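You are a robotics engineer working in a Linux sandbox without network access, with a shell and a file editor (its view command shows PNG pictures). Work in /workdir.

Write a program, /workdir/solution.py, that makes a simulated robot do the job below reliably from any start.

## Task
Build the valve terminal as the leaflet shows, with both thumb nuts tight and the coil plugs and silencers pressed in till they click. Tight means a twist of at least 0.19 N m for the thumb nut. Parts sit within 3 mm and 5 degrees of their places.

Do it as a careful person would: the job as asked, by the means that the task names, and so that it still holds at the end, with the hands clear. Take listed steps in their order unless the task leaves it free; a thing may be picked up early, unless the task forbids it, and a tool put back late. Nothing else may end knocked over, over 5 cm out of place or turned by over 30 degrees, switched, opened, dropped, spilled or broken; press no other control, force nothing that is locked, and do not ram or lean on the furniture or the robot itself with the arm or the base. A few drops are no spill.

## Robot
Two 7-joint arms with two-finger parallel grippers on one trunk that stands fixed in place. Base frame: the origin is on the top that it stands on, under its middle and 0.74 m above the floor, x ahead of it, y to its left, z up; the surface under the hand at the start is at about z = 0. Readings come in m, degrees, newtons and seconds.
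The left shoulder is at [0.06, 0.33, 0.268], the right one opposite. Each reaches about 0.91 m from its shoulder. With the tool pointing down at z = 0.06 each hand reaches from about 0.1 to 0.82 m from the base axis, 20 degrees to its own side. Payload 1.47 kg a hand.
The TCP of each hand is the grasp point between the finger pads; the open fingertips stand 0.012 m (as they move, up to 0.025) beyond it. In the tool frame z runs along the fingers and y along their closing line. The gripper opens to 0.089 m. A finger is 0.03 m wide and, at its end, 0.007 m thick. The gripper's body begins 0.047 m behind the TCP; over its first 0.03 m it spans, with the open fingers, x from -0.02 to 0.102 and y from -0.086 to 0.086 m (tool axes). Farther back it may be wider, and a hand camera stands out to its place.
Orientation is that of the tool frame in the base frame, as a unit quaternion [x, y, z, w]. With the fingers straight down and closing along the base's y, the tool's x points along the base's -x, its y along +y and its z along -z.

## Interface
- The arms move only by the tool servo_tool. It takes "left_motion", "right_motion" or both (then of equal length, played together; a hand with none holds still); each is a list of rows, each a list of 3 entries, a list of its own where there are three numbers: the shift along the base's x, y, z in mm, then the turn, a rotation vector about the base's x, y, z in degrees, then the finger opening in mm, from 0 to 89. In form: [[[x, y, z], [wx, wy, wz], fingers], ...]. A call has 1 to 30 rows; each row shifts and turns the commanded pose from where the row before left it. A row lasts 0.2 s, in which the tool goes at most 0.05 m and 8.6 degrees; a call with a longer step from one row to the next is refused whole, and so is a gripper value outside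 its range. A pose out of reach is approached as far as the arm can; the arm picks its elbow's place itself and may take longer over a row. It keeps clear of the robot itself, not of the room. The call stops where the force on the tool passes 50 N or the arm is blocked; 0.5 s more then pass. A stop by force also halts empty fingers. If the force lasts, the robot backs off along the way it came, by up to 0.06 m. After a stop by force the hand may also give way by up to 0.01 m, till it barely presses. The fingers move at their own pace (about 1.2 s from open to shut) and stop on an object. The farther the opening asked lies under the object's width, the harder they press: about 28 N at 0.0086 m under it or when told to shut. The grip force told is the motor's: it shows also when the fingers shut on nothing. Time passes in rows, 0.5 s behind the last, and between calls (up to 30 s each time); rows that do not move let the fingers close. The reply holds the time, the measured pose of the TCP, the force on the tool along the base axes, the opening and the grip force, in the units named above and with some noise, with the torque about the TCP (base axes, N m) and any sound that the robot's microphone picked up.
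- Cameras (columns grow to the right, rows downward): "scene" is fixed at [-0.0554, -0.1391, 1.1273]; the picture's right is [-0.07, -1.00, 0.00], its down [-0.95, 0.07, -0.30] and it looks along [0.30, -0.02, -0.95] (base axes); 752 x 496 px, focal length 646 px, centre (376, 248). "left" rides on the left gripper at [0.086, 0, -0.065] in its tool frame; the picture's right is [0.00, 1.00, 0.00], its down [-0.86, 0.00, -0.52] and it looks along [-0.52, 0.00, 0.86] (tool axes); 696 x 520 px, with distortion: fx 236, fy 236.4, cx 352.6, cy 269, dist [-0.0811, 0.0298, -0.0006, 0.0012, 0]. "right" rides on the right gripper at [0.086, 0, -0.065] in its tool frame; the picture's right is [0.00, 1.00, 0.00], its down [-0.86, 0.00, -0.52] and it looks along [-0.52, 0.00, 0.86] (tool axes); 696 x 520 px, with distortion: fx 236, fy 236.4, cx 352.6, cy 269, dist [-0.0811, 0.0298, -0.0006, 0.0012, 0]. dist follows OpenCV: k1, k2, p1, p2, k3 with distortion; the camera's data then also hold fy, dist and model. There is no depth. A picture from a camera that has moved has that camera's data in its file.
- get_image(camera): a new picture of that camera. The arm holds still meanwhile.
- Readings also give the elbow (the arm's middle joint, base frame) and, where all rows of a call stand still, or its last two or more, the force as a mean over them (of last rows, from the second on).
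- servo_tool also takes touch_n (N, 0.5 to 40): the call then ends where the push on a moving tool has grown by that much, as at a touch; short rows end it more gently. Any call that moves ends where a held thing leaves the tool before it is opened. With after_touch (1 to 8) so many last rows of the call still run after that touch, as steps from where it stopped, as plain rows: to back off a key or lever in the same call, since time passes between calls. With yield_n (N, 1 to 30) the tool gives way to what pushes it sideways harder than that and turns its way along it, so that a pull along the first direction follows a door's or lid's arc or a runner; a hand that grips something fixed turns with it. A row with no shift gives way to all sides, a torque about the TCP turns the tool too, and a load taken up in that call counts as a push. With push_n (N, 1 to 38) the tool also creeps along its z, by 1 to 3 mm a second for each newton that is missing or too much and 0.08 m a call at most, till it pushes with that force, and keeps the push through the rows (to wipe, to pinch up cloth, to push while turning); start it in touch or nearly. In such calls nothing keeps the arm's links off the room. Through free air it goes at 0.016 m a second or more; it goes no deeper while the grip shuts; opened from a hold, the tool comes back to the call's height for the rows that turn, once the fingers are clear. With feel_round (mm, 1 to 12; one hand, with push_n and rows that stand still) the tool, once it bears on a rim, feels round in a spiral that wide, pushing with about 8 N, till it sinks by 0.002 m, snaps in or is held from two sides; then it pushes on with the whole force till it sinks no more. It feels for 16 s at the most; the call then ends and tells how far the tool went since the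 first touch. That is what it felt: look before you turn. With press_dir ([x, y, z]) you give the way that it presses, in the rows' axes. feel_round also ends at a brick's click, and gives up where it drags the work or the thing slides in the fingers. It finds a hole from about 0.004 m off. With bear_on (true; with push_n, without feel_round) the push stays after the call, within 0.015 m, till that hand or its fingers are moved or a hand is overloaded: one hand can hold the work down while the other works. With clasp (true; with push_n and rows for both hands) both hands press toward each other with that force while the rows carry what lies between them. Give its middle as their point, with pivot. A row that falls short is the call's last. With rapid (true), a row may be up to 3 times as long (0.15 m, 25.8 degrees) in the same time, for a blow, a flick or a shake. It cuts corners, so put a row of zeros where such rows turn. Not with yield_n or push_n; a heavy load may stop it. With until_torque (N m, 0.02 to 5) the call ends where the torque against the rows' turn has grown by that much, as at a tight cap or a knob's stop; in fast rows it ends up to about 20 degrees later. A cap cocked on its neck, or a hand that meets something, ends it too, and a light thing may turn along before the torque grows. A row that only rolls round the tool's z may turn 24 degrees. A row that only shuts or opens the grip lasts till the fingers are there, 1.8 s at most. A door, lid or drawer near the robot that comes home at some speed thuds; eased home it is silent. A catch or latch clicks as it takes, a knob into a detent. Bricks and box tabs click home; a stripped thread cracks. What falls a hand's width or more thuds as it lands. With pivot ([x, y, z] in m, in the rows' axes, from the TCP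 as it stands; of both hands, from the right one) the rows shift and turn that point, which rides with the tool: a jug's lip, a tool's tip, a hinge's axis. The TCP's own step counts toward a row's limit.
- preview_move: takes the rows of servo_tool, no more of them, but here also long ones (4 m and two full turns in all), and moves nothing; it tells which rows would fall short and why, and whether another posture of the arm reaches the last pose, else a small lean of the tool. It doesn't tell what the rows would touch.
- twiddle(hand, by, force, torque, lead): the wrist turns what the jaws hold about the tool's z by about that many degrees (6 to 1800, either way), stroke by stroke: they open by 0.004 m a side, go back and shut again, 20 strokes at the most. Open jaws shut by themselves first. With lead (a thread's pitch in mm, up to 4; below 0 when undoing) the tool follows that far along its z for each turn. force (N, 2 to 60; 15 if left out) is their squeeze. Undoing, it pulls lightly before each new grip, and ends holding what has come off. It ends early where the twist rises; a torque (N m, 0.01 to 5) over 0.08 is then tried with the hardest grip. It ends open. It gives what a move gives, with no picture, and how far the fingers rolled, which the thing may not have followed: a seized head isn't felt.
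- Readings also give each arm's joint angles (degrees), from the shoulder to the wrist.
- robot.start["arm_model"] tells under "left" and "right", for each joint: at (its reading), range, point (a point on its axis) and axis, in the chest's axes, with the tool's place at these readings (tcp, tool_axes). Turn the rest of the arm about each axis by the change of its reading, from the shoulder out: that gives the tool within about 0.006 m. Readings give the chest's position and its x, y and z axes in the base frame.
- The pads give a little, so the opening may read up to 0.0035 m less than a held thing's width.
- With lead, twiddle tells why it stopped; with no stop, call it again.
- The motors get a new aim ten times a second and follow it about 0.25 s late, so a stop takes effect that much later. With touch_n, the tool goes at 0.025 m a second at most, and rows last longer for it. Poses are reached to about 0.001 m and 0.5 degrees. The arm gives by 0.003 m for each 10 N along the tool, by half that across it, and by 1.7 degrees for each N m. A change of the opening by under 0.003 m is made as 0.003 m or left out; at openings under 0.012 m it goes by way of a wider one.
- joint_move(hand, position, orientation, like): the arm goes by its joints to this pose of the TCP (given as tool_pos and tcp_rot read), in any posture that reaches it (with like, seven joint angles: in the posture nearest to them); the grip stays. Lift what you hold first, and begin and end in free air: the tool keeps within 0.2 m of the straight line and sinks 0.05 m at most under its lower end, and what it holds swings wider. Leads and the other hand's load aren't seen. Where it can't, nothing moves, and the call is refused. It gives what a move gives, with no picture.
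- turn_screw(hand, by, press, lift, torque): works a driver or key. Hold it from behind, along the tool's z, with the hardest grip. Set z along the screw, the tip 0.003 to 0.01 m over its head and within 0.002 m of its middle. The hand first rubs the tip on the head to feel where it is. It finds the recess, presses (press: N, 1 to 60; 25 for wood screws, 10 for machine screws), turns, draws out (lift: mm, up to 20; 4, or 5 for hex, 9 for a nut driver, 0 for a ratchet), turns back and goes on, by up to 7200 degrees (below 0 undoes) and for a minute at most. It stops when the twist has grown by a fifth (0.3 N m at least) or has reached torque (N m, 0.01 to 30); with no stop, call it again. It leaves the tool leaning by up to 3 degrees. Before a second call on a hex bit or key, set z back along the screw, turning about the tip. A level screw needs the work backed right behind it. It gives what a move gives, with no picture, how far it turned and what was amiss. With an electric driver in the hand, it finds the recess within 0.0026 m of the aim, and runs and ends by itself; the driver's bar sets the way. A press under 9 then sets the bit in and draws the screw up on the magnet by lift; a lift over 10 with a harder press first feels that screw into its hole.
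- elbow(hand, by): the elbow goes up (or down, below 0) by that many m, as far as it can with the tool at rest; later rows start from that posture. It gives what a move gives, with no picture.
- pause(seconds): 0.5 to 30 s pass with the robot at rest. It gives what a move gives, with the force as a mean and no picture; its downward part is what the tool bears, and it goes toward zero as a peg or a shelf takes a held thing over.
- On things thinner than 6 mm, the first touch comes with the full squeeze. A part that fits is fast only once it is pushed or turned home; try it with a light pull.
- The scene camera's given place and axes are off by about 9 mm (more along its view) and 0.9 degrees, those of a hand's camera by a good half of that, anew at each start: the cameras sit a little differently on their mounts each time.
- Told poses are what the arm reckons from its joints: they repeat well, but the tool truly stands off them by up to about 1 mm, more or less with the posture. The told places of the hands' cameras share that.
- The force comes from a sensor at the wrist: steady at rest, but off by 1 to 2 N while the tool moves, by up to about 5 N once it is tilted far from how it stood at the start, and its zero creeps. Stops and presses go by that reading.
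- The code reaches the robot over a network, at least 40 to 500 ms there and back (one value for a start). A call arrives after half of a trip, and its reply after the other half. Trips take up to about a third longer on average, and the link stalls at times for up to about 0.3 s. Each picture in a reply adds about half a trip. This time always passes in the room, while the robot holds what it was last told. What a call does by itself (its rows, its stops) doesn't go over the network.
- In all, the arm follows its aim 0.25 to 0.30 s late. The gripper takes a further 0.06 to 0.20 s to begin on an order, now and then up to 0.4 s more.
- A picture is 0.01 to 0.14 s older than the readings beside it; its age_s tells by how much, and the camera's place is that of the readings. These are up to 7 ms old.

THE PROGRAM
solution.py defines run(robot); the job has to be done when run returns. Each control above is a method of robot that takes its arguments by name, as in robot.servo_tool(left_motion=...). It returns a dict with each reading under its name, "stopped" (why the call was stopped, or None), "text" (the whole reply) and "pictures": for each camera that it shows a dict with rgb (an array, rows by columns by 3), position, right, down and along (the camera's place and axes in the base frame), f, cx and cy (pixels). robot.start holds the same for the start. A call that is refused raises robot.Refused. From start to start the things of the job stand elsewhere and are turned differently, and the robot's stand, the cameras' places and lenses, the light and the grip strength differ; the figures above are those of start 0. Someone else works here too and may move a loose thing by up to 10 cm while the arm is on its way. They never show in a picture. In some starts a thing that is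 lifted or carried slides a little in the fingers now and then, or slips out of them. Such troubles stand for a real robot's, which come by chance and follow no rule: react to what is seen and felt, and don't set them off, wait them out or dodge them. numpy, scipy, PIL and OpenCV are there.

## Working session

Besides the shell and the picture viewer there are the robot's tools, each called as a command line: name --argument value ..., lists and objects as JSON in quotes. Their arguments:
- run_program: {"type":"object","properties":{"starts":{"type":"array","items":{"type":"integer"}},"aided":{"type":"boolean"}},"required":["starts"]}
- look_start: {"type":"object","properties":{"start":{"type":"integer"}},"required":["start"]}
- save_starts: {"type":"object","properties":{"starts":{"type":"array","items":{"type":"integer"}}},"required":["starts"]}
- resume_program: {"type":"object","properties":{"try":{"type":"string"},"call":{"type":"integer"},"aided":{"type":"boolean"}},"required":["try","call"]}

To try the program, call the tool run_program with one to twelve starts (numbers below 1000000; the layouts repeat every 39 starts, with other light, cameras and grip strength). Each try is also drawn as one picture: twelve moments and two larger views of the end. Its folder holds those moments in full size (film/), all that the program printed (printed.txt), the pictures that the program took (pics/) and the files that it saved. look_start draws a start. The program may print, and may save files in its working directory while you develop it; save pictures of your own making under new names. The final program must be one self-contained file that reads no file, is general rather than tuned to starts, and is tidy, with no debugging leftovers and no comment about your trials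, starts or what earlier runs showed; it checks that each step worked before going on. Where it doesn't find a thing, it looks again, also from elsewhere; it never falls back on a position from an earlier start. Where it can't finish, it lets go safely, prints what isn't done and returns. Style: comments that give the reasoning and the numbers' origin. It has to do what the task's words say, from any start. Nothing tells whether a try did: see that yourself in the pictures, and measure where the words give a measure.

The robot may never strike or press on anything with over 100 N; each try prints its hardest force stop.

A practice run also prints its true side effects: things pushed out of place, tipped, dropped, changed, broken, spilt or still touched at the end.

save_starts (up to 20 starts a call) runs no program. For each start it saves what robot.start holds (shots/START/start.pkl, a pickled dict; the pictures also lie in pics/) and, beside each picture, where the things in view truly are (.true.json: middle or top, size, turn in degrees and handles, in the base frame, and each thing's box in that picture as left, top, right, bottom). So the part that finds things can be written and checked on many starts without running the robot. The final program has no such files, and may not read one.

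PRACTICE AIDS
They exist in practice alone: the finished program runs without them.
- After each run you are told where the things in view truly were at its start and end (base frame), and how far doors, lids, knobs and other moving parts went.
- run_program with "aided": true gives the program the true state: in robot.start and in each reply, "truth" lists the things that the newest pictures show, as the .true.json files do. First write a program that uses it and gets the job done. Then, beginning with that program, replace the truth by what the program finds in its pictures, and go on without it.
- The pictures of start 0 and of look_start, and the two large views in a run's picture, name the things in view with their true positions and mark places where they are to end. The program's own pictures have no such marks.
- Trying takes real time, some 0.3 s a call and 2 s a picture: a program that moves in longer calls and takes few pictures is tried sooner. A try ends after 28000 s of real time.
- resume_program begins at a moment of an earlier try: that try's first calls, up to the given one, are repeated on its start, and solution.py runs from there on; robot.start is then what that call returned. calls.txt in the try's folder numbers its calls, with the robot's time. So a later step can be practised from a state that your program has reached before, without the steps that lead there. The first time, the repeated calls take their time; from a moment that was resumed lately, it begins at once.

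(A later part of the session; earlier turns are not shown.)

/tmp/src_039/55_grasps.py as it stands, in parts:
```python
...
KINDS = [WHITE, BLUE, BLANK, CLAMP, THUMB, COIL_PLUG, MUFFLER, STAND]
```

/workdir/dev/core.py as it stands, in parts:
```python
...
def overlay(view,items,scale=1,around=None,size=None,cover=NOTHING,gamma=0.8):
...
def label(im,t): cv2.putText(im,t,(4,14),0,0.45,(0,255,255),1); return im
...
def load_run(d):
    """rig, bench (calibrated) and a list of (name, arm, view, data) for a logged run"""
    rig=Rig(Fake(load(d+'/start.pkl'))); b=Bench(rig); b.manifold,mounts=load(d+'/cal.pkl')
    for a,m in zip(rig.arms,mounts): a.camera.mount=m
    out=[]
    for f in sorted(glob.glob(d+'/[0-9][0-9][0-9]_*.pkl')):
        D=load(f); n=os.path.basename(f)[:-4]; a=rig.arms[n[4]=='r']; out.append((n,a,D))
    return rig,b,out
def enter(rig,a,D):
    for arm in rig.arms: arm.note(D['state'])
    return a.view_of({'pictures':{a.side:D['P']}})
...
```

```bash
cd /workdir; grep -n "PICK blue" runs/039_start398/log.txt | head -3; awk 'NR>=95 && NR<=175' runs/039_start398/log.txt | cut -c1-230
```

```text
186:PICK blue valve [403. 146.  30.] right fits cost 0 1 20 real 413
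239:PICK blue valve [415. 210.  30.] right fits cost 0 2 23 real 496
282:PICK blue valve [420. 231.  30.] right fits cost 0 0 21 real 564
  #73 144s servo r  [372.   37.   66.4] F [ 0.1 -0.2 -1.3] w 22.0 T [ 0.03  0.03 -0.01] q [  46   16    4  125   -1   38 -102] dR    
  #74 146s servo r  [372.2  36.6 116.3] F [-0.3  0.2  0. ] w 0.0 T [-0.02 -0.04  0.01] q [  45   11    4  124   -1   46 -102] dR  stopped in row 4 (right hand): the held thing left the tool; the comma  
SAY fitting the white valve in station 1: the hand did not get through (stopped in row 4 (right hand): the held thing left the tool)
  #75 PIC 015_r by recover
   obs 15 things 5.6s  +white(395,27,30|-101,0 s0.4 t1.9?) +blue (403,146,30|-101,0 s1.2 t2.4) +coil (394,-156,9|0,90 s0.8 t2.5) +silen(405,-51,8|-45,93 s1.0 t2.5)
AGAIN fitting the white valve in station 1 146s
  #76 152s servo r  [372.2  36.6 116. ] F [-0.2  0.3 -0.3] w 88.7 T [-0.05 -0.04  0.01] q [  45   11    4  123   -1   46 -102] dR    
  #77 153s joint r  [409.9  17.4 163.2] F [-0.4  0.   0.1] w 88.7 T [-0.01 -0.06  0.  ] q [  42    8    3  118    0   54 -105] dR    dq 2.8
  #78 PIC 016_r by visit
   obs 15 things 1.1s  +white(396,24,27|-103,90 s1.1 t2.6?)
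  #79 156s joint r  [424.3  34.3 161.7] F [-0.6  0.   0. ] w 88.7 T [ 0.   -0.09  0.01] q [ 46  13  -1 112   1  55 -46] dR    dq 2.1
  #80 158s joint r  [436.4  51.3 157.6] F [-0.5  0.   0.2] w 88.7 T [ 0.   -0.07  0.01] q [ 48  16  -2 108   1  56  15] dR    dq 2.4
  #81 PIC 017_r by visit
   obs 15 things 0.1s  
  #82 160s joint r  [419.2 -15.1 158.3] F [-0.1  0.2 -0.2] w 88.7 T [-0.03 -0.01  0.01] q [ 45   6  -4 122   0  52 101] dR    dq 3.6
  #83 PIC 018_r by visit
   obs 15 things 0.7s  +coil (394,-156,9|1,90 s1.0 t2.7)
STUDY white valve [396.  24.  27.] 4 views -> (array([395.6,  24.2,  26.8]), 'up', array([ 0., -1., -0.]), 'yaw -103') 3s truth []
INSPECTED white valve [395.23  26.61  29.6 ]
AGAIN fitting the white valve in station 1 160s
PICK white valve [396.  24.  27.] right STAGE to [395.  90.  27.] cost 13 0 2 real 304
  #84 168s servo r  [419.4 -15.  158.3] F [-0.1  0.4 -0.4] w 42.0 T [-0.06 -0.01  0.  ] q [ 45   6  -4 122   0  52 101] dR    
  #85 170s joint r  [380.8  27.6 118.9] F [-0.4 -0.2  0.1] w 42.0 T [ 0.04 -0.05  0.01] q [ 45  10   3 124  -1  46  62] dR    dq 3.0
  #86 PIC 019_r by look_again
   low 0.86 [ 0.31 -0.76  0.09] truth []
  #87 171s servo r  [382.3  26.7 119. ] F [-0.3 -0.2  0.3] w 42.0 T [ 0.02 -0.04  0.  ] q [ 45  10   3 123  -1  46  62] dR    
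  #88 173s servo r {'touch_n': 8} [381.6  26.3  69. ] F [-0.2  0.4  0. ] w 42.0 T [-0.07 -0.03  0.01] q [ 45  16   3 126  -1  39  62] dR    
  #89 175s servo r {'touch_n': 8} [382.   26.7  43.8] F [-0.1 -0.4  0. ] w 42.0 T [ 0.06 -0.02  0.02] q [ 45  19   3 126  -2  35  62] dR    
  #90 PIC 020_r by pick
   low 0.79 [0.79 0.06 0.54] truth []
  #91 176s servo r  [382.   26.7  44. ] F [-0.1 -0.4  0.6] w 22.0 T [0.05 0.   0.02] q [ 45  19   3 126  -2  35  62] dR    
   hold vs plan [ 0.43  0.   -0.63  0.    0.05  0.  ]
  #92 178s servo r  [381.3  26.   69. ] F [-0.4  0.  -1.2] w 22.0 T [ 0.   -0.05  0.  ] q [ 45  16   3 126  -1  39  62] dR    
  #93 179s servo r  [381.6  26.3 119.4] F [ 0.  -0.1 -0.9] w 22.0 T [0.01 0.01 0.  ] q [ 44  10   4 124  -1  46  62] dR    
  #94 182s joint r  [382.8  58.1 119.7] F [ 0.4 -0.1 -0.9] w 22.0 T [0.01 0.05 0.  ] q [ 44  14   6 118  -2  48 -32] dR    dq 4.5
  #95 184s joint r  [380.2  89.6 118.8] F [-0.3 -0.2 -0.7] w 22.0 T [ 0.01 -0.04  0.01] q [  54   18   -2  112    1   50 -128] dR    dq 1.8
  #96 PIC 021_r by set_down
   measure 0.59 [0.   1.32 0.31 0.   0.   0.  ] truth []
  #97 187s servo r {'touch_n': 8} [380.8  89.8  67.9] F [-0.4  0.1 -0.9] w 22.0 T [-0.01 -0.07  0.  ] q [  54   24   -1  114    1   43 -128] dR    
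  #98 189s servo r {'touch_n': 5} [380.5  89.9  49. ] F [-0.2 -0.1 -1.5] w 22.0 T [ 0.01 -0.04  0.01] q [  53   26   -1  115    0   40 -128] dR    
  #99 191s servo r {'touch_n': 3} [381.1  90.3  44. ] F [-0.1 -0.2  0.4] w 22.0 T [ 0.06 -0.05  0.  ] q [  53   26   -1  114    0   39 -128] dR  stopped in row 6 (right hand): the force on the tool changed by as muc  
  #100 192s servo r  [380.9  89.5  43.9] F [-0.4 -0.4  0.2] w 41.5 T [ 0.06 -0.06  0.  ] q [  53   26   -1  115    0   39 -128] dR    
  #101 193s servo r {'touch_n': 15} [380.9  89.9  68.9] F [-0.4  0.   0. ] w 41.5 T [-0.01 -0.06  0.  ] q [  53   23    0  114    0   42 -128] dR    
  #102 195s servo r {'touch_n': 10} [380.5  89.8  99.1] F [-0.2 -0.2  0.4] w 41.5 T [ 0.02 -0.04  0.  ] q [  53   20    0  113    0   47 -127] dR    
  #103 PIC 022_r by set_down
   obs 15 things 1.2s  +white(365,91,27|90,90 s1.5 t2.8)
AGAIN fitting the white valve in station 1 195s
  #104 199s servo r  [380.6  89.8  99. ] F [-0.2 -0.3 -0.1] w 88.7 T [ 0.04 -0.03  0.  ] q [  53   20    0  113    0   47 -127] dR    
  #105 200s joint r  [291.2 138.4 112.8] F [ 0.1  0.1 -0.1] w 88.7 T [-0.01  0.02  0.01] q [  38   22   27  111  -11   52 -109] dR    dq 1.2
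  #106 202s joint r  [216.7 175.1 163.5] F [-0.3  0.6  0.1] w 88.7 T [-0.06 -0.05  0.  ] q [ 26  23  52 109 -21  59 -93] dR    dq 0.3
  #107 PIC 023_r by visit
   obs 15 things 1.1s  +white(200,173,30|128,0 s1.1 t2.7)
INSPECTED white valve [199.66 175.15  29.6 ]
AGAIN fitting the white valve in station 1 202s
PICK white valve [200. 173.  30.] right fits cost 0 4 1 real 365
  #108 205s servo r  [216.4 174.8 162.7] F [-0.2 -0.2  0. ] w 42.0 T [ 0.03 -0.03  0.  ] q [ 26  23  52 109 -21  59 -93] dR    
  #109 207s joint r  [224.5 138.3 203.4] F [-0.2  0.   0.2] w 42.0 T [-0.01 -0.04  0.01] q [ 12  27  68 103 -23  75 -96] dR    dq 0.8
  #110 208s joint r  [237.4 144.6 190.2] F [-0.1  0.   0. ] w 42.0 T [ 0.   -0.01  0.01] q [ 24  36  56  89 -17  87 -44] dR    dq 0.3
  #111 211s joint r  [208.  179.8 116.5] F [-0.4  0.  -0.1] w 42.0 T [-0.01 -0.05  0.  ] q [ 54  20  22 112 -10  50  43] dR    dq 0.4
  #112 PIC 024_r by look_again
   obs 15 things 1.4s  +white(201,173,30|128,0 s1.3 t2.7)
  #113 213s servo r  [209.7 179.4 116.1] F [-0.3  0.  -0.2] w 42.0 T [-0.01 -0.03  0.  ] q [ 54  20  22 112 -10  50  42] dR    
  #114 215s servo r {'touch_n': 8} [209.3 179.4  66. ] F [-0.3 -0.2 -0.2] w 42.0 T [ 0.02 -0.03  0.01] q [ 55  26  20 114 -12  43  44] dR    
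  #115 217s servo r {'touch_n': 8} [209.4 179.5  40.6] F [-0.4  0.3  0.3] w 42.0 T [-0.04 -0.06  0.  ] q [ 55  28  19 114 -14  40  45] dR    
  #116 PIC 025_r by pick
   low 0.77 [ 0.58 -0.09  0.46] truth []
  #117 219s servo r  [209.4 179.2  41.3] F [-0.7 -0.5  0.1] w 22.0 T [ 0.05 -0.09  0.01] q [ 55  28  19 114 -14  40  45] dR    
   hold vs plan [ 0.59  0.   -0.3   0.    0.05  0.  ]
  #118 220s servo r  [209.4 179.3  66.1] F [-0.4  0.6 -1.1] w 22.0 T [-0.07 -0.07  0.  ] q [ 54  26  20 114 -12  43  44] dR    
  #119 221s servo r  [209.3 179.4 115.9] F [-0.5 -0.4 -1. ] w 22.0 T [ 0.07 -0.08  0.01] q [ 53  20  22 112 -10  50  42] dR    
  #120 224s joint r  [261.8  71.6 136.9] F [-0.2  0.2 -1. ] w 22.0 T [-0.01 -0.02  0.  ] q [ 50   2  15 131  -5  45 -36] dR    dq 2.1
  #121 226s joint r  [278.8 -37.2 139.4] F [-0.5  0.2 -1.3] w 22.0 T [-0.03 -0.05  0.  ] q [  50  -16    4  151    0   40 -116] dR    dq 0.9
  #122 227s joint r  [289.6 -58.5 116.1] F [-0.4 -0.1 -0.7] w 22.0 T [ 0.   -0.04  0.  ] q [  49  -12    0  150    0   42 -130] dR    dq 0.5
  #123 PIC 026_r by aim
   measure 0.66 [ 0.01  1.06  0.69 -0.01  0.    0.  ] truth []
   manifold [-1.1   0.41  0.33 -0.13  0.01  0.03]
  #124 229s servo r {'touch_n': 8} [288.9 -58.4  97.2] F [-0.7 -0.3 -1.1] w 22.0 T [ 0.04 -0.09  0.01] q [  49   -9    1  151    0   38 -130] dR    
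  #125 230s servo r {'touch_n': 8} [288.8 -58.7  85.7] F [-0.5  0.2 -0.8] w 22.0 T [-0.03 -0.06  0.01] q [  49   -7    1  151    0   36 -130] dR    
  #126 PIC 027_r by aim
   measure 0.63 [ 0.    0.2   0.04 -0.01  0.    0.01] truth []
   manifold [-1.09  0.43  0.22 -0.11  0.01  0.01]
```

```bash
cd /workdir; cat src/40_vision.py; cat dev/t91.py | head -60
```

```text
# ---------------------------------------------------------------- pictures

class Camera:
    """A hand camera: its lens, and where it sits on the hand, as told and as measured."""

    def __init__(self, picture, tool):
        self.focal = np.array([picture["f"], picture.get("fy", picture["f"])])
        self.centre = np.array([picture["cx"], picture["cy"]]) - 0.5  # told from the first pixel's corner
        self.distortion = np.array(picture.get("dist", np.zeros(5)), float)
        self.told_mount = inverse(tool) @ self.told_pose(picture)
        self.mount = self.told_mount.copy()
        self.size = columns, rows = np.array(np.shape(picture["rgb"])[1::-1])
        self.coarse_rays = self.rays(np.stack(np.meshgrid(np.arange(0.5, columns, 2), np.arange(0.5, rows, 2)), -1))
        self.table_colour = None

    @staticmethod
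    def told_pose(picture):
        return frame(picture["right"], picture["down"], picture["along"], 1000 * np.array(picture["position"]))

    def pixels(self, points):
        """Where points in the camera's frame show; those far outside the lens's field go far outside the picture."""
        k1, k2, p1, p2, k3 = self.distortion.tolist()
        depth = np.maximum(points[..., 2], 1e-3)
        x, y = np.clip(points[..., 0] / depth, -3, 3), np.clip(points[..., 1] / depth, -3, 3)
        r2 = x * x + y * y
        radial = 1 + r2 * (k1 + r2 * (k2 + r2 * k3))
        bent = [x * radial + 2 * p1 * x * y + p2 * (r2 + 2 * x * x), y * radial + p1 * (r2 + 2 * y * y) + 2 * p2 * x * y]
        return np.stack(bent, -1) * self.focal + self.centre

    def shows(self, pixels, border=3):
        return ((pixels >= border) & (pixels < self.size - 1 - border)).all(-1)

    def rays(self, pixels):
        flat = ((np.asarray(pixels, float) - self.centre) / self.focal).reshape(-1, 1, 2)
        straight = cv2.undistortPointsIter(flat, np.eye(3), self.distortion, None, None, (cv2.TERM_CRITERIA_COUNT, 20, 0))
        return unit(np.column_stack([straight[:, 0], np.ones(len(flat))]))


class View:
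    """One picture, with the pose and the opening of the hand that took it."""

    def __init__(self, camera, picture, opening):
        self.camera, self.opening = camera, opening
        self.tool = camera.told_pose(picture) @ inverse(camera.told_mount)
        self.rgb = cv2.GaussianBlur(np.asarray(picture["rgb"], np.float32), (0, 0), 0.6)
        self.shows, self.size = camera.shows, camera.size

    @property
    def pose(self):
        return self.tool @ self.camera.mount

    @property
    def eye(self):
        return self.pose[:3, 3]

    def hand(self, grown):
        return hand_in_view(self.tool, self.opening, grown)

    def pixels(self, points):
        return self.camera.pixels(apply(inverse(self.pose), points))

    def scale(self, point):
        """Pixels per mm at a point."""
        return self.camera.focal[0] / length(point - self.eye)

    def sample(self, image, pixels):
        """The image's values at pixels (rows x columns x 2)."""
        return cv2.remap(image, pixels.astype(np.float32), None, cv2.INTER_LINEAR, borderMode=cv2.BORDER_REPLICATE)


# Where the picture's edges lie from a shape's outline: for each outline point its miss in pixels,
# how the outline moves when the point does (pixels per mm, base axes), and a weight of 0 to 1.
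Match = namedtuple("Match", "points slopes misses weights solids")


def match_edges(view, shape, pose, cover, reach):
    """Looks across the outline, up to reach pixels either way, for the step in colour that belongs to it."""
    points, outward, solids, along = shape.outline(apply(inverse(pose), view.eye))
    points, outward, along = apply(pose, points), outward @ pose[:3, :3].T, unit(along) @ pose[:3, :3].T
    pixels = view.pixels(points)
    keep = view.shows(pixels)
    keep[keep] = ~cover.hide(view.eye, points[keep] - 2 * unit(points[keep] - view.eye), 0.6)
    points, outward, along, solids, pixels = points[keep], outward[keep], along[keep], solids[keep], pixels[keep]
    if not len(points):
        return Match(points, points, np.zeros(0), np.zeros(0), solids)
    motion = np.stack([(view.pixels(points + 0.05 * axis) - pixels) / 0.05 for axis in (X, Y, Z)], -1)
    tangent = unit((motion @ along[..., None])[..., 0])
    normal = tangent[:, ::-1] * (1, -1)
    normal *= np.sign((normal * (motion @ outward[..., None])[..., 0]).sum(1))[:, None]

    offsets = np.arange(-np.ceil(reach) - 1, np.ceil(reach) + 1.25, 0.5)
    across = pixels[:, None] + offsets[:, None] * normal[:, None]
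    profile = sum(view.sample(view.rgb, across + side * tangent[:, None]) for side in (-0.8, 0, 0.8)) / 3
    step = length(profile[:, 2:] - profile[:, :-2])
    before, strength, after = step[:, :-2], step[:, 1:-1], step[:, 2:]
    # Grain makes steps of 2 to 3 grey levels a pixel; beyond 10 an edge is as sure as it gets.
    merit = (strength >= before) * (strength > after) * strength / (strength + 10)
    merit = merit * np.exp(-0.5 * (offsets[2:-2] / (0.7 * reach)) ** 2)
    rows, best = np.arange(len(points)), merit.argmax(1)
    a, b, c = before[rows, best], strength[rows, best], after[rows, best]
    misses = offsets[2:-2][best] + 0.25 * np.clip((a - c) / np.minimum(a - 2 * b + c, -1e-6), -1, 1)
    weights = (merit[rows, best] > 0) * np.clip((b - 3) / 9, 0, 1)
    return Match(points, (normal[:, None] @ motion)[:, 0], misses, weights, solids)


def normal_equations(match, pivot, reach):
    """Robust least-squares terms for a shift (mm) and a turn (degrees) of the matched points about a pivot."""
    slopes = np.hstack([match.slopes, np.radians(np.cross(match.points - pivot, match.slopes))])
    # Neighbouring points share their errors, so each counts as if it were good to a pixel only.
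    weights = match.weights / (1 + (match.misses / (0.3 * reach)) ** 2) ** 2
    return slopes.T @ (slopes * weights[:, None]), slopes.T @ (weights * match.misses)


def stiffness(spread, axes=np.eye(4)):
    """The information that says: off by about spread (three shifts, three turns) along and about these axes."""
    both = np.kron(np.eye(2), axes[:3, :3])
    return both @ np.diag(1 / np.square(spread, dtype=float)) @ both.T


def fit_pose(shape, pose, sights, prior, reaches=(4, 3, 2, 2, 1.5, 1.5), expected=None):
    """Moves a pose till the outline lies on the edges in all sights, each a view with what covers the thing there.

    The prior holds the thing's middle near the expected pose, or near the first guess.
    """
    to_middle = shift(*shape.middle)
    middle, anchor = pose @ to_middle, (pose if expected is None else expected) @ to_middle
    for reach in reaches:
        hessian, pull = prior.copy(), prior @ difference(middle, anchor)
        for view, cover in sights:
            match = match_edges(view, shape, middle @ inverse(to_middle), cover, reach)
            more_hessian, more_pull = normal_equations(match, middle[:3, 3], reach)
            hessian, pull = hessian + more_hessian, pull + more_pull
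        middle = moved(middle, np.linalg.solve(hessian, pull))
    return middle @ inverse(to_middle)


def support(shape, pose, sights):
    """The share of a shape's visible outline that lies on edges in the pictures."""
    hits = []
    for view, cover in sights:
        match = match_edges(view, shape, pose, cover, 2)
        slack = 0.6 + 0.25 * view.scale(apply(pose, shape.middle))  # grain, and what the shape is off by
        hits += list(match.weights * (np.abs(match.misses) < slack))
    return sum(hits) / max(len(hits), 10)


def best_fit(view, shape, guesses, cover, prior):
    """Of the fits from several first guesses, the one with the most support, and that support."""
    poses = [fit_pose(shape, guess, [(view, cover)], prior, (5, 4, 3, 2, 1.5, 1.5)) for guess in guesses]
    return max(((pose, support(shape, pose, [(view, cover)])) for pose in poses), key=lambda fit: fit[1])
from t81 import *
def bench34(run='035_start34',idx=20):
    r='/workdir/runs/'+run
    d=pickle.load(open(sorted(glob.glob(r+'/[0-9]*_?.pkl'))[idx],'rb'))
    rig=Rig(Fake(load(r+'/start.pkl'))); b=Bench(rig); b.manifold=load(r+'/cal.pkl')[0]
    b.fixtures=[(b.manifold,x) for x in SURROUNDINGS]+leaflet(load(r+'/tent.pkl'),8)
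    for t in d['things']:
        k=[k for k in KINDS if k.name==t[0]][0]; th=Thing(k,t[1]); th.fitted=t[2]; b.things.append(th)
    for a in rig.arms: a.choose_parking(b.space(a,parked=True)); a.joints=a.parking
    return rig,b
if __name__=='__main__':
  for xy,st in (((-94,-3),-1),((-35,105),11),((51,-104),-2)):
    rig,b=bench34(); t=min(b.things,key=lambda t:length(t.middle[:2]-xy))
    print(xy,t.kind.name,one(rig,b,STEPS[st],t),t.middle.round(),flush=True)
```

```bash
cd /workdir; awk 'NR>=186 && NR<=260' runs/039_start398/log.txt | cut -c1-230; cat dev/t81.py | head -40; cat dev/core.py | head -60
```

```text
PICK blue valve [403. 146.  30.] right fits cost 0 1 20 real 413
  #133 240s servo r  [288.3 -59.  122.4] F [-0.5  0.1 -0.4] w 42.5 T [-0.01 -0.07  0.  ] q [  49  -13    1  149    0   43 -130] dR    
  #134 242s joint r  [348.8  48.  136.1] F [-0.7  0.  -0.3] w 42.5 T [ 0.01 -0.1   0.01] q [  50    8    3  124   -1   49 -121] dR    dq 2.8
  #135 243s joint r  [392.2 148.3 115.6] F [-0.3  0.  -0.6] w 42.5 T [-0.01 -0.05  0.01] q [  54   28    1   98    0   54 -113] dR    dq 1.1
  #136 PIC 029_r by look_again
   obs 15 things 1.7s  +blue (403,146,30|-102,0 s1.3 t2.2)
  #137 245s servo r  [392.2 148.1 116.3] F [-0.2 -0.6 -0.2] w 42.5 T [ 0.08 -0.03  0.02] q [  54   28    1   98    0   54 -113] dR    
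  #138 247s servo r {'touch_n': 8} [392.  148.2  65.9] F [-0.6  0.1  0. ] w 42.5 T [-0.01 -0.09  0.01] q [  54   32    2  100   -1   48 -112] dR    
  #139 249s servo r {'touch_n': 8} [392.3 148.5  40.9] F [-0.4 -0.1 -0.1] w 42.5 T [ 0.01 -0.06  0.01] q [  54   35    2  100   -1   44 -112] dR    
  #140 PIC 030_r by pick
   low 0.85 [-0.24  0.2   0.44] truth []
  #141 251s servo r  [392.3 148.5  41. ] F [-0.2 -0.1  0.1] w 22.0 T [ 0.03 -0.03  0.01] q [  54   35    2  100   -1   44 -112] dR    
   hold vs plan [ 0.41  0.   -0.63  0.   -0.17  0.  ]
  #142 252s servo r  [391.8 148.1  66. ] F [-0.5 -0.2  1.1] w 22.0 T [-0.04 -0.05  0.  ] q [  53   32    2  100   -1   47 -112] dR    
  #143 254s servo r  [391.9 148.8 116.1] F [-0.8 -0.3 -1.4] w 22.0 T [ 0.03 -0.1   0.  ] q [  53   28    3   98   -2   54 -112] dR    
  #144 256s joint r  [355.   40.2 153.7] F [-0.3  0.2 -1.1] w 22.0 T [-0.04 -0.04  0.  ] q [  48    4    4  126   -1   47 -123] dR    dq 1.9
  #145 257s joint r  [299.7 -69.6 151.7] F [ 3.1  1.  12.3] w 22.0 T [-0.07 -0.32  0.  ] q [  46  -21    2  154    0   41 -134] dR    dq 0.9
  #146 258s joint r  [288.8 -93.9 120.6] F [-0.2 -0.7 -0.8] w 22.0 T [ 0.03 -0.03  0.01] q [  45  -18    1  154    0   43 -134] dR    dq 0.7
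  #147 PIC 031_r by aim
   measure 0.36 [-0.01  0.39 -0.49  0.   -0.   -0.  ] truth []
   manifold [-0.78  0.36  0.25 -0.05  0.03 -0.04]
  #148 260s servo r {'touch_n': 8} [289.7 -92.9 119.8] F [-1.1 -0.1  0.6] w 22.0 T [-0.06 -0.13  0.  ] q [  45  -17    1  154    0   43 -134] dR  stopped in row 1 (right hand): the force on the tool changed by as muc  
SAY fitting the blue valve in station 2: the hand did not get through (stopped in row 1 (right hand): the force on the tool changed by as much as was asked)
  #149 262s joint r  [291.6 -90.9 138.2] F [-1.   0.  -1.2] w 22.0 T [-0.01 -0.12  0.01] q [  45  -18    0  150    0   49 -136] dR    dq 0.3
  #150 263s joint r  [350.4  13.  161.4] F [-0.8  0.2 -1.4] w 22.0 T [-0.04 -0.1   0.  ] q [  47    2    3  126    0   53 -131] dR    dq 2.7
  #151 264s joint r  [391.6 116.6 153.3] F [ 0.1  0.1 -1.1] w 22.0 T [-0.02  0.03  0.01] q [  54   21   -1  102    0   57 -128] dR    dq 1.1
  #152 266s joint r  [409.3 210.  116.6] F [-0.2  0.1 -1.9] w 22.0 T [-0.01 -0.03  0.01] q [  56   40    1   78   -1   62 -122] dR    dq 1.0
  #153 PIC 032_r by set_down
   measure 0.41 [ 0.    1.16  4.61  0.    0.   -0.  ] truth []
  #154 269s servo r {'touch_n': 8} [409.2 209.3  69.6] F [-0.4 -0.1 -1. ] w 22.0 T [ 0.01 -0.04  0.01] q [  56   43    2   81   -1   56 -122] dR    
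  #155 270s servo r {'touch_n': 5} [410.  210.   60.6] F [-0.5  0.1  0. ] w 22.0 T [ 0.04 -0.12  0.01] q [  56   44    2   81   -2   55 -122] dR  stopped in row 4 (right hand): the force on the tool changed by as muc  
  #156 271s servo r  [410.  210.1  60.6] F [-0.9  0.1  0.1] w 42.5 T [-0.01 -0.13  0.  ] q [  56   44    2   81   -2   55 -122] dR    
  #157 273s servo r {'touch_n': 15} [409.9 209.7  85.9] F [-0.7  0.2 -0.2] w 42.5 T [-0.02 -0.1   0.01] q [  56   42    2   80   -2   58 -122] dR    
  #158 274s servo r {'touch_n': 10} [409.7 209.2 100.1] F [-0.6  0.3  0. ] w 42.5 T [-0.05 -0.08  0.01] q [  56   41    2   80   -2   59 -122] dR    
  #159 PIC 033_r by set_down
   obs 15 things 3.3s -blue (421,212,46|-90,0 s0.0 t0.0) +blank(298,313,15|-54,0 s1.2 t2.8) +blue (415,211,30|-89,0 s1.5 t2.2?)
  #160 PIC 034_r by recover
   obs 15 things 0.2s  
AGAIN fitting the blue valve in station 2 274s
  #161 279s servo r  [409.7 209.3 100.1] F [-0.7  0.2 -0.1] w 88.7 T [-0.03 -0.11  0.01] q [  56   41    2   80   -2   59 -122] dR    
  #162 280s joint r  [432.  209.8 163.1] F [-0.7  0.  -0.4] w 88.7 T [ 0.   -0.11  0.01] q [  54   41    3   70   -2   69 -124] dR    dq 2.8
  #163 PIC 035_r by visit
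   obs 15 things 0.6s  
  #164 283s joint r  [438.1 232.4 161.3] F [-0.2  0.  -0.3] w 88.7 T [ 0.   -0.02  0.01] q [ 55  47   2  59  -2  74 -63] dR    dq 1.1
  #165 285s joint r  [437.9 252.7 157.5] F [-0.5  0.4 -0.1] w 88.7 T [-0.06 -0.07  0.01] q [58 54 -2 48  2 78 -4] dR    dq 2.4
  #166 PIC 036_r by visit
   obs 15 things 0.3s  
  #167 287s joint r  [456.7 186.7 157.9] F [-0.4  0.3  0. ] w 88.7 T [-0.06 -0.03  0.  ] q [53 40 -1 72  1 68 82] dR    dq 1.1
  #168 PIC 037_r by visit
   obs 15 things 0.2s  
STUDY blue valve [415. 211.  30.] 4 views -> (array([415.3, 210.3,  29.6]), 'up', array([ 0., -0.,  1.]), 'yaw -89') 13s truth []
INSPECTED blue valve [415.12 210.58  29.6 ]
AGAIN fitting the blue valve in station 2 287s
PICK blue valve [415. 210.  30.] right fits cost 0 2 23 real 496
  #169 295s servo r  [456.7 186.8 157.7] F [-0.4  0.3 -0.2] w 41.5 T [-0.04 -0.05  0.  ] q [53 40 -1 72  1 68 82] dR    
  #170 297s joint r  [439.8 195.7 143.8] F [-0.3  0.2 -0.1] w 41.5 T [-0.03 -0.03  0.  ] q [54 40  0 74  0 66 14] dR    dq 1.0
  #171 299s joint r  [422.  202.9 129.7] F [-0.2  0.8  0.3] w 41.5 T [-0.12 -0.03  0.01] q [ 55  40   2  77  -1  64 -54] dR    dq 1.8
  #172 301s joint r  [404.1 210.3 115.9] F [-0.6  0.3 -0.1] w 41.5 T [-0.04 -0.08  0.02] q [  56   40    2   79   -1   61 -123] dR    dq 1.6
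  #173 PIC 038_r by look_again
   low 0.95 [-0.18 -0.25  0.05] truth []
  #174 302s servo r  [404.2 210.2 115.8] F [-0.5  0.4 -0.3] w 41.5 T [-0.06 -0.07  0.01] q [  56   40    2   79   -1   61 -122] dR    
  #175 306s servo r {'touch_n': 8} [404.5 210.5  66.8] F [-0.2  0.2  0.5] w 41.5 T [-0.03 -0.01  0.01] q [  56   43    2   81   -2   55 -122] dR    
  #176 308s servo r {'touch_n': 8} [404.6 210.2  41.6] F [-0.3  0.1  0.1] w 41.5 T [-0.02 -0.03  0.01] q [  56   46    2   82   -2   52 -122] dR    
  #177 PIC 039_r by pick
   low 0.90 [-0.73  0.56  0.3 ] truth []
  #178 309s servo r  [404.6 210.1  41.8] F [-0.5 -0.2  0.2] w 22.0 T [ 0.   -0.05  0.01] q [  56   46    2   82   -2   52 -122] dR    
   hold vs plan [ 1.15  0.    0.26  0.   -0.16  0.  ]
  #179 310s servo r  [404.  210.   66.6] F [ 0.   0.  -0.8] w 22.0 T [0.   0.02 0.01] q [  55   43    3   82   -2   55 -122] dR    
  #180 312s servo r  [404.4 209.9 116.2] F [-0.7  0.  -0.7] w 22.0 T [ 0.   -0.07  0.01] q [  55   40    3   79   -2   61 -122] dR    
  #181 314s joint r  [370.8  69.2 159.5] F [-0.4 -0.1 -0.9] w 22.0 T [ 0.02 -0.03  0.01] q [  48   12    4  114   -2   56 -127] dR    dq 2.8
  #182 315s joint r  [295.4 -82.2 142.2] F [-0.6 -0.2 -1. ] w 22.0 T [ 0.01 -0.06  0.01] q [  45  -16    2  148    0   50 -134] dR    dq 2.7
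  #183 316s joint r  [288.7 -93.5 120.9] F [-0.5  0.3 -0.5] w 22.0 T [-0.04 -0.06  0.01] q [  44  -18    2  154    1   43 -134] dR    dq 1.5
  #184 PIC 040_r by aim
   measure 0.63 [-0.    1.02 -0.22  0.02 -0.   -0.02] truth []
   manifold [-0.7   0.4   0.47 -0.1   0.    0.  ]
from simplan import *
# one part close to a column or the foot
def one(rig,b,step,t):
    goal=b.manifold@step.place; moves=[]; t0=time.time(); b.barred.clear()
    for a in rig.arms: a.joints=a.parking
    for n in range(6):
        m=b.plan(t,goal)
        cost=m.pick.cost if m else np.inf; d=cost>CRAMPED and b.plan_drag(t)
        if not m and not d: return False,moves,time.time()-t0
        if d and d.access.cost<cost:
            for a in rig.arms: a.joints=a.parking
            try: way(b.space(d.arm),d.arm.joints,d.access.joints,hand_spheres(0),(np.inf,))
            except Setback: moves.append('noroute-drag'); b.barred.append((d.arm.side,d.access.pose)); continue
            t.pose=shift(*d.way)@t.pose; moves.append('drag %s %s lean %.0f c%.0f'%(d.arm.side[0],d.way[:2].round(),np.degrees(np.arccos(-d.access.pose[2,2])),d.access.cost)); continue
        if not drive(b,m,t): moves.append('noroute'); b.barred.append((m.arm.side,m.pick.pose@m.grasp.tool)); continue
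        gi=[g is m.grasp for g in t.kind.grasps].index(True)
        moves.append('%s%s g%d %.0f+%.0f+%.0f'%(m.arm.side[0],'' if m.fits else '>',gi,m.grasp.cost,m.pick.cost,m.place.cost))
        if m.fits or m.place.cost<30: return True,moves,time.time()-t0
        t.pose=m.place.pose
    return False,moves,time.time()-t0
def case(seed,kinds):
    rng=np.random.default_rng(seed); s=int(rng.choice([5,25,27,16,6,15,1,28,8,12] if seed<1000 else [5,25,27,28,8,6]))
    rig,b=layout(s,rng); b.things=[]
    kind=kinds[seed%len(kinds)]; step=[x for x in STEPS if x.kind is kind][0]
    for st in STEPS[:STEPS.index(step)]:
        f=Thing(st.kind,b.manifold@st.place); f.fitted=True
        if EARLY==0: b.things.append(f)
    t=Thing(kind,np.eye(4)); b.things.append(t)
    while True:
        if seed>=1000: c=min(rig.arms,key=lambda a:length(a.chain.shoulder-b.manifold[:3,3])).chain.shoulder*(1,1,0)+rng.uniform(96,130)*spoke(np.radians(rng.uniform(-50,15)*np.sign(b.manifold[1,3])))
        elif rng.random()<0.8: c=rig.arms[rng.integers(2)].chain.shoulder*(1,1,0)+rng.uniform(96,130)*spoke(np.radians(rng.uniform(-120,120)))
        else: c=rng.uniform(81,105)*spoke(np.radians(rng.uniform(-95,95)))
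        P=turn(rng.uniform(0,360)*Z)@kind.rests[0]; P=shift(*((c-apply(P,kind.shape.middle))*(1,1,0)))@P
        if free(b,t,P,4): break
    t.pose=P; return s,rig,b,step,t
EARLY=1
if __name__=='__main__':
    kinds=eval(sys.argv[1]); R=[]
    for seed in eval(sys.argv[2]):
        s,rig,b,step,t=case(seed,kinds); p=t.middle; rho=min(length((p-a.chain.shoulder)[:2]) for a in rig.arms); h=heading(t.pose)
import sys,glob,pickle,json,time,os
sys.path.insert(0,'/workdir/dev'); sys.path.insert(0,'/workdir')
for _f in sorted(glob.glob('/workdir/src/*.py')): exec(compile(open(_f).read(),_f,'exec'))
from mont import mont
np.set_printoptions(suppress=True,precision=2,linewidth=200)
def load(f):
    d=pickle.load(open(f,'rb'))
    if isinstance(d,dict) and 'P' in d and np.ndim(d['P']['rgb'])<3: d['P']['rgb']=cv2.imdecode(d['P']['rgb'],1)
    return d
def tool_of(st,h):
    T=shift(*(1000*np.array(st[h+'_tool_pos']))); T[:3,:3]=Rotation.from_quat(st[h+'_tcp_rot']).as_matrix(); return T
def start_view(s,h):
    d=load(f'/workdir/shots/{s}/start.pkl'); T=tool_of(d,h); c=Camera(d['pictures'][h],T)
    return View(c,d['pictures'][h],1000*d[h+'_grip_width'])
def file_view(f,cam,h):
    d=load(f); return View(cam,d['P'],1000*d['state'][h+'_grip_width'])
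NOTHING=Obstacles([])
def overlay(view,items,scale=1,around=None,size=None,cover=NOTHING,gamma=0.8):
    im=(255*(np.clip(view.rgb[:,:,::-1],0,255)/255)**gamma).astype(np.uint8); o=np.zeros(2)
    if around is not None:
        c=view.pixels(np.array([around]))[0]; o=np.round(c-np.array(size)/2)
        im=cv2.warpAffine(im,np.array([[1,0,-o[0]],[0,1,-o[1]]],float),tuple(size))
    im=cv2.resize(im,None,fx=scale,fy=scale,interpolation=cv2.INTER_CUBIC)
    for shape,pose in items:
        p=apply(pose,shape.outline(apply(inverse(pose),view.eye))[0])
        if len(p)==0: continue
        p=p[~cover.hide(view.eye,p-2*unit(p-view.eye),0.6)]
        if len(p)==0: continue
        for u in (view.pixels(p)-o+0.5)*scale-0.5:
            if np.abs(u).max()<1e4: cv2.circle(im,tuple(np.round(u).astype(int)),0 if scale<2 else 1,(0,255,0),-1)
    return cv2.rotate(im,cv2.ROTATE_180)
def label(im,t): cv2.putText(im,t,(4,14),0,0.45,(0,255,255),1); return im
def truth_pose(t):
    n=t['name']; c=1000*np.array(t['centre'])
    return c,t['yaw'],t['tilt']
class Fake:
    def __init__(self,start): self.start=start
    class Refused(Exception): pass
def load_run(d):
    """rig, bench (calibrated) and a list of (name, arm, view, data) for a logged run"""
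    rig=Rig(Fake(load(d+'/start.pkl'))); b=Bench(rig); b.manifold,mounts=load(d+'/cal.pkl')
    for a,m in zip(rig.arms,mounts): a.camera.mount=m
    out=[]
    for f in sorted(glob.glob(d+'/[0-9][0-9][0-9]_*.pkl')):
        D=load(f); n=os.path.basename(f)[:-4]; a=rig.arms[n[4]=='r']; out.append((n,a,D))
    return rig,b,out
def enter(rig,a,D):
    for arm in rig.arms: arm.note(D['state'])
    return a.view_of({'pictures':{a.side:D['P']}})
import inspect as _i
def diag_reconstruct():
    """reconstruct() with its locals kept in DIAG"""
    s=open('/workdir/src/68_reading.py').read(); s=s[s.index('def reconstruct'):]
    k=s.rindex('    return thing if'); s=s[:k]+'    DIAG.clear(); DIAG.update(locals())\n'+s[k:]
    g=globals(); exec(s,g); return g['reconstruct']
DIAG={}
```

```bash
cd /workdir/dev; export OMP_NUM_THREADS=1; cat > t110.py <<'E'
from core import *
rig,b,out=load_run('/workdir/runs/039_start398')
ims=[]
for n,a,D in out:
    if int(n[:3]) in (28,31,32,40,42,43):
        v=enter(rig,a,D); items=[]
        if D['hold']:
            k=[k for k in KINDS if k.name==D['hold'][0]][0]; items=[(k.shape,v.tool@D['hold'][1])]
        ims.append(label(overlay(v,items),n))
cv2.imwrite('/tmp/a.png',np.vstack([np.hstack(ims[:3]),np.hstack(ims[3:6])]))
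E
python t110.py; awk 'NR>=260 && NR<=330' ../runs/039_start398/log.txt | grep -v "^  #.*servo\|^  #.*joint" | cut -c1-200; cat ../src/55_grasps.py | sed -n 1,113p
```

```text
   manifold [-0.7   0.4   0.47 -0.1   0.    0.  ]
SAY fitting the blue valve in station 2: the hand did not get through (stopped in row 1 (right hand): the force on the tool changed by as much as was asked)
  #192 PIC 041_r by set_down
   measure 0.68 [-0.01  0.03 -0.06 -0.01 -0.    0.01] truth []
  #199 PIC 042_r by set_down
   obs 15 things 2.7s  +blue (420,231,30|-90,0 s1.5 t2.2)
  #200 PIC 043_r by recover
   obs 15 things 0.5s  
AGAIN fitting the blue valve in station 2 338s
PICK blue valve [420. 231.  30.] right fits cost 0 0 21 real 564
  #202 PIC 044_r by look_again
   obs 15 things 1.4s  +blue (420,231,30|-90,0 s1.3 t2.3)
  #206 PIC 045_r by pick
   low 0.91 [-0.38  0.11  0.34] truth []
   hold vs plan [ 0.45  0.   -0.33  0.   -0.17  0.  ]
  #214 PIC 046_r by aim
   measure 0.65 [ 0.    1.06 -0.03  0.   -0.   -0.01] truth []
   manifold [-0.7   0.36  0.36 -0.08  0.01 -0.04]
SAY fitting the blue valve in station 2: the hand did not get through (stopped in row 1 (right hand): the force on the tool changed by as much as was asked)
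  #221 PIC 047_r by set_down
   measure 0.65 [ 0.   -0.13 -0.12 -0.02 -0.    0.02] truth []
  #228 PIC 048_r by set_down
   obs 15 things 1.7s  +blue (420,211,30|-90,0 s1.5 t2.2)
  #229 PIC 049_r by recover
   obs 15 things 0.2s  
AGAIN fitting the blue valve in station 2 378s
PICK blue valve [420. 211.  30.] right fits cost 0 0 21 real 627
  #231 PIC 050_r by look_again
   obs 15 things 2.4s  +blue (420,211,30|-90,0 s1.3 t2.3)
  #235 PIC 051_r by pick
   low 0.90 [-0.62 -0.06  0.42] truth []
# ---------------------------------------------------------------- how the parts can be held and how they lie

Grasp = namedtuple("Grasp", "tool width cost")  # the tool's pose in the part's frame
TIP_GAP = 1.8  # left between a fingertip and what the part rests on


def pinch(tip, way, closing, width, costs=(0, 0)):
    """The two grasps whose fingertips point this way and end at tip: the camera may be on either side."""
    way = unit(np.asarray(way, float))
    return [Grasp(frame(np.cross(y, way), y, way, tip - way * tip_reach(width)), width, cost)
            for y, cost in zip((closing, -closing), costs)]


def slanted(corner, slant, width, cost):
    """A grasp for a part that lies on its -y side and is to stand up, the fingers slant degrees from upright at first.

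    The fingertips' lowest corner then is at this (y, z) of the part. The camera has to be on the upper side.
    """
    sine, cosine = np.sin(np.radians(slant)), np.cos(np.radians(slant))
    tip = np.r_[0, corner] + FINGER_HALF * np.array([0, sine, -cosine])
    return [grasp for grasp in pinch(tip, (0, -cosine, -sine), X, width, (cost, cost)) if grasp.tool[1, 0] > 0]


def all_round(solid, closing_axes, gap=TIP_GAP):
    """Grasps of a solid from sixteen sides; the slanting ones can turn it from one face on to the next."""
    grasps = []
    for k, angle in itertools.product(closing_axes, np.radians(np.add.outer((0, 90, 180, 270), (0, 30, 45, 60)).flat)):
        i, j = np.eye(3)[[(k + 1) % 3, (k + 2) % 3]]
        way, across = np.cos(angle) * i + np.sin(angle) * j, np.cos(angle) * j - np.sin(angle) * i
        # The fingertips' corners stay short of the faces that they point at.
        deepest = np.minimum(solid.half - gap - FINGER_HALF * np.abs(across), 8)
        tip = solid.centre + np.sign(way) * (np.abs(way) > 0.1) * deepest
        grasps += pinch(tip, way, np.eye(3)[k], 2 * solid.half[k], [10 + 8 * abs(np.sin(2 * angle)) + solid.half[k] / 4] * 2)
    return grasps


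def astride_bar(x, lean):
    """The grasps across the clamp bar at x, with the fingers leaning along it."""
    sine, cosine = np.sin(np.radians(lean)), np.cos(np.radians(lean))
    return pinch((x, 0, TIP_GAP + FINGER_HALF * abs(sine)), (sine, 0, -cosine), Y, 14, [10 + abs(x) / 4 + abs(lean) / 2] * 2)


def touches(lean):
    """Tool poses that set the shut fingertips on the origin: upright with their middle or an end, or leaning with an edge."""
    ways = [(0 * X, x, 0) for x in (0, -10, 10)] if not lean else [
        (lean * X, 0, 7), (-lean * X, 0, -7), (lean * Y, -FINGER_HALF, 0), (-lean * Y, FINGER_HALF, 0)]
    tools = [DOWN @ turn(tilt) @ shift(-x, -y, -tip_reach(0)) for tilt, x, y in ways]
    return np.array([turn(yaw * Z) @ tool for yaw in range(0, 360, 15) for tool in tools])


class Kind:
    """A sort of part: its shape, how many there are, the turns that leave it alike, the ways it can lie, and its grasps."""

    def __init__(self, shape, count, turns, rests, fitting, turning):
        self.shape, self.name, self.count = shape, shape.name, count
        self.fitting, self.grasps = fitting, fitting + turning
        self.twins = np.array([shift(*shape.middle) @ turn(vector) @ shift(*-shape.middle) for vector in turns])
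        self.spheres = np.vstack([spheres_in(solid, 7) for solid in shape.solids if solid.half.min() > 1])
        # Each rest has the part's body over the origin; the first is how it is laid out.
        body = max(shape.solids, key=lambda solid: solid.half.prod())
        tipped = [turn(vector) @ shift(*-body.centre) for vector in rests]
        self.rests = [raised(pose, -apply(pose, shape.edge_points)[:, 2].min()) for pose in tipped]

    def twin_near(self, pose, other):
        """Of the poses that look like this one, the one turned most like the other."""
        poses = pose @ self.twins
        return poses[(poses[:, :3, :3] * other[:3, :3]).sum((1, 2)).argmax()]

    def holds(self):
        """For each rest and each grasp, whether the hand keeps off the table."""
        lying = np.array(self.rests)[:, None] @ self.twins
        placed = [carry(lying @ grasp.tool, hand_spheres(grasp.width)) for grasp in self.grasps]
        return np.column_stack([(spheres[..., 2] - spheres[..., 3]).min(-1).max(-1) > 0.4 for spheres in placed])

    def turns_needed(self):
        """For each rest, how often a part has to be put down on another side before it can be fitted."""
        needed = np.where(self.holds[:, :len(self.fitting)].any(1), 0, 9)
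        for _ in self.rests:
            needed = np.minimum(needed, np.where(self.holds @ self.holds.T, needed + 1, 9).min(1))
        return needed


def valve_kind(shape):
    # Between fitted neighbours the gap is 14 wide: the fingers' thin ends go between the bodies, ahead of the coils.
    fitting = pinch((0, -11, 16), -Z, X, 22, (12, 0))
    # In a narrow place the hand may only have room higher up, with the fingers on the coil.
    body, coil = (all_round(solid, (0, 1)) for solid in shape.solids[:2])
    turning = body + [grasp._replace(cost=grasp.cost + 25) for grasp in coil if grasp.tool[2, 2] < -0.4]
    return Kind(shape, 2, [0 * Z], [0 * Z, 90 * Y, -90 * Y, -90 * X, 90 * X, 143 * X], fitting, turning)


QUARTERS = [90 * k * Z for k in range(4)]
ROUND = [15 * k * Z for k in range(24)]
WHITE, BLUE = valve_kind(WHITE_VALVE), valve_kind(BLUE_VALVE)
BLANK = Kind(BLOCK, 1, [0 * Z, 180 * Z], [0 * Z, 90 * Y, 90 * X, 180 * X], pinch((0, -11, 16), -Z, X, 22, (12, 0)),
             all_round(BLOCK.solids[0], (0, 1)))
# Behind the fitted bar only station 4 has no coil, so that is where a finger has room.
CLAMP = Kind(BAR, 1, [0 * Z, 180 * Z], [0 * Z], pinch((STATIONS[3], 0, TIP_GAP), -Z, Y, 14, (6, 0)),
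             [grasp for x in (-90, -60, -20, 0, 20, 60, 90) for lean in (0, -25, 25, -50, 50) for grasp in astride_bar(x, lean)])
# A nut can also lie tilted, on the rims of its hub and its knurl. The pads meet it only along a line, so they go deep.
THUMB = Kind(NUT, 2, ROUND, [0 * Z, 90 * X, 180 * X, 38 * X], pinch((0, 0, 3), -Z, Y, 24.6)[:1],
             all_round(NUT.bounds, (0,), gap=0.8) + pinch((0, -9, 8.5), -Y, Z, 17, (25, 25)))
# Where a lying plug or silencer has no room at its sides, it can be taken by its ends.
COIL_PLUG = Kind(PLUG, 4, QUARTERS, [90 * X, 0 * Z, 180 * X],
                 slanted((TIP_GAP - 9, 17), 55, 18, 0) + slanted((TIP_GAP - 9, 21), 45, 18, 3) + pinch((0, 0, 6), -Z, X, 18)[:1],
                 all_round(PLUG.solids[0], (0,)) + pinch((0, TIP_GAP - 9, 13.5), -Y, Z, 27, (25, 25)))
MUFFLER = Kind(SILENCER, 2, ROUND, [93 * X, 180 * X],
               slanted((TIP_GAP - 7.7, 33), 55, 15.4, 0) + slanted((TIP_GAP - 7.7, 37), 45, 15.4, 3),
               all_round(rod(0, 0, 7.7, (20.4, 49.5)), (0,)) + pinch((0, -5, 24.8), -Y, Z, 49.5, (25, 25)))
STAND = Kind(HOLDER, 1, [0 * Z, 180 * Z], [0 * Z], [], [])
KINDS = [WHITE, BLUE, BLANK, CLAMP, THUMB, COIL_PLUG, MUFFLER, STAND]
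```

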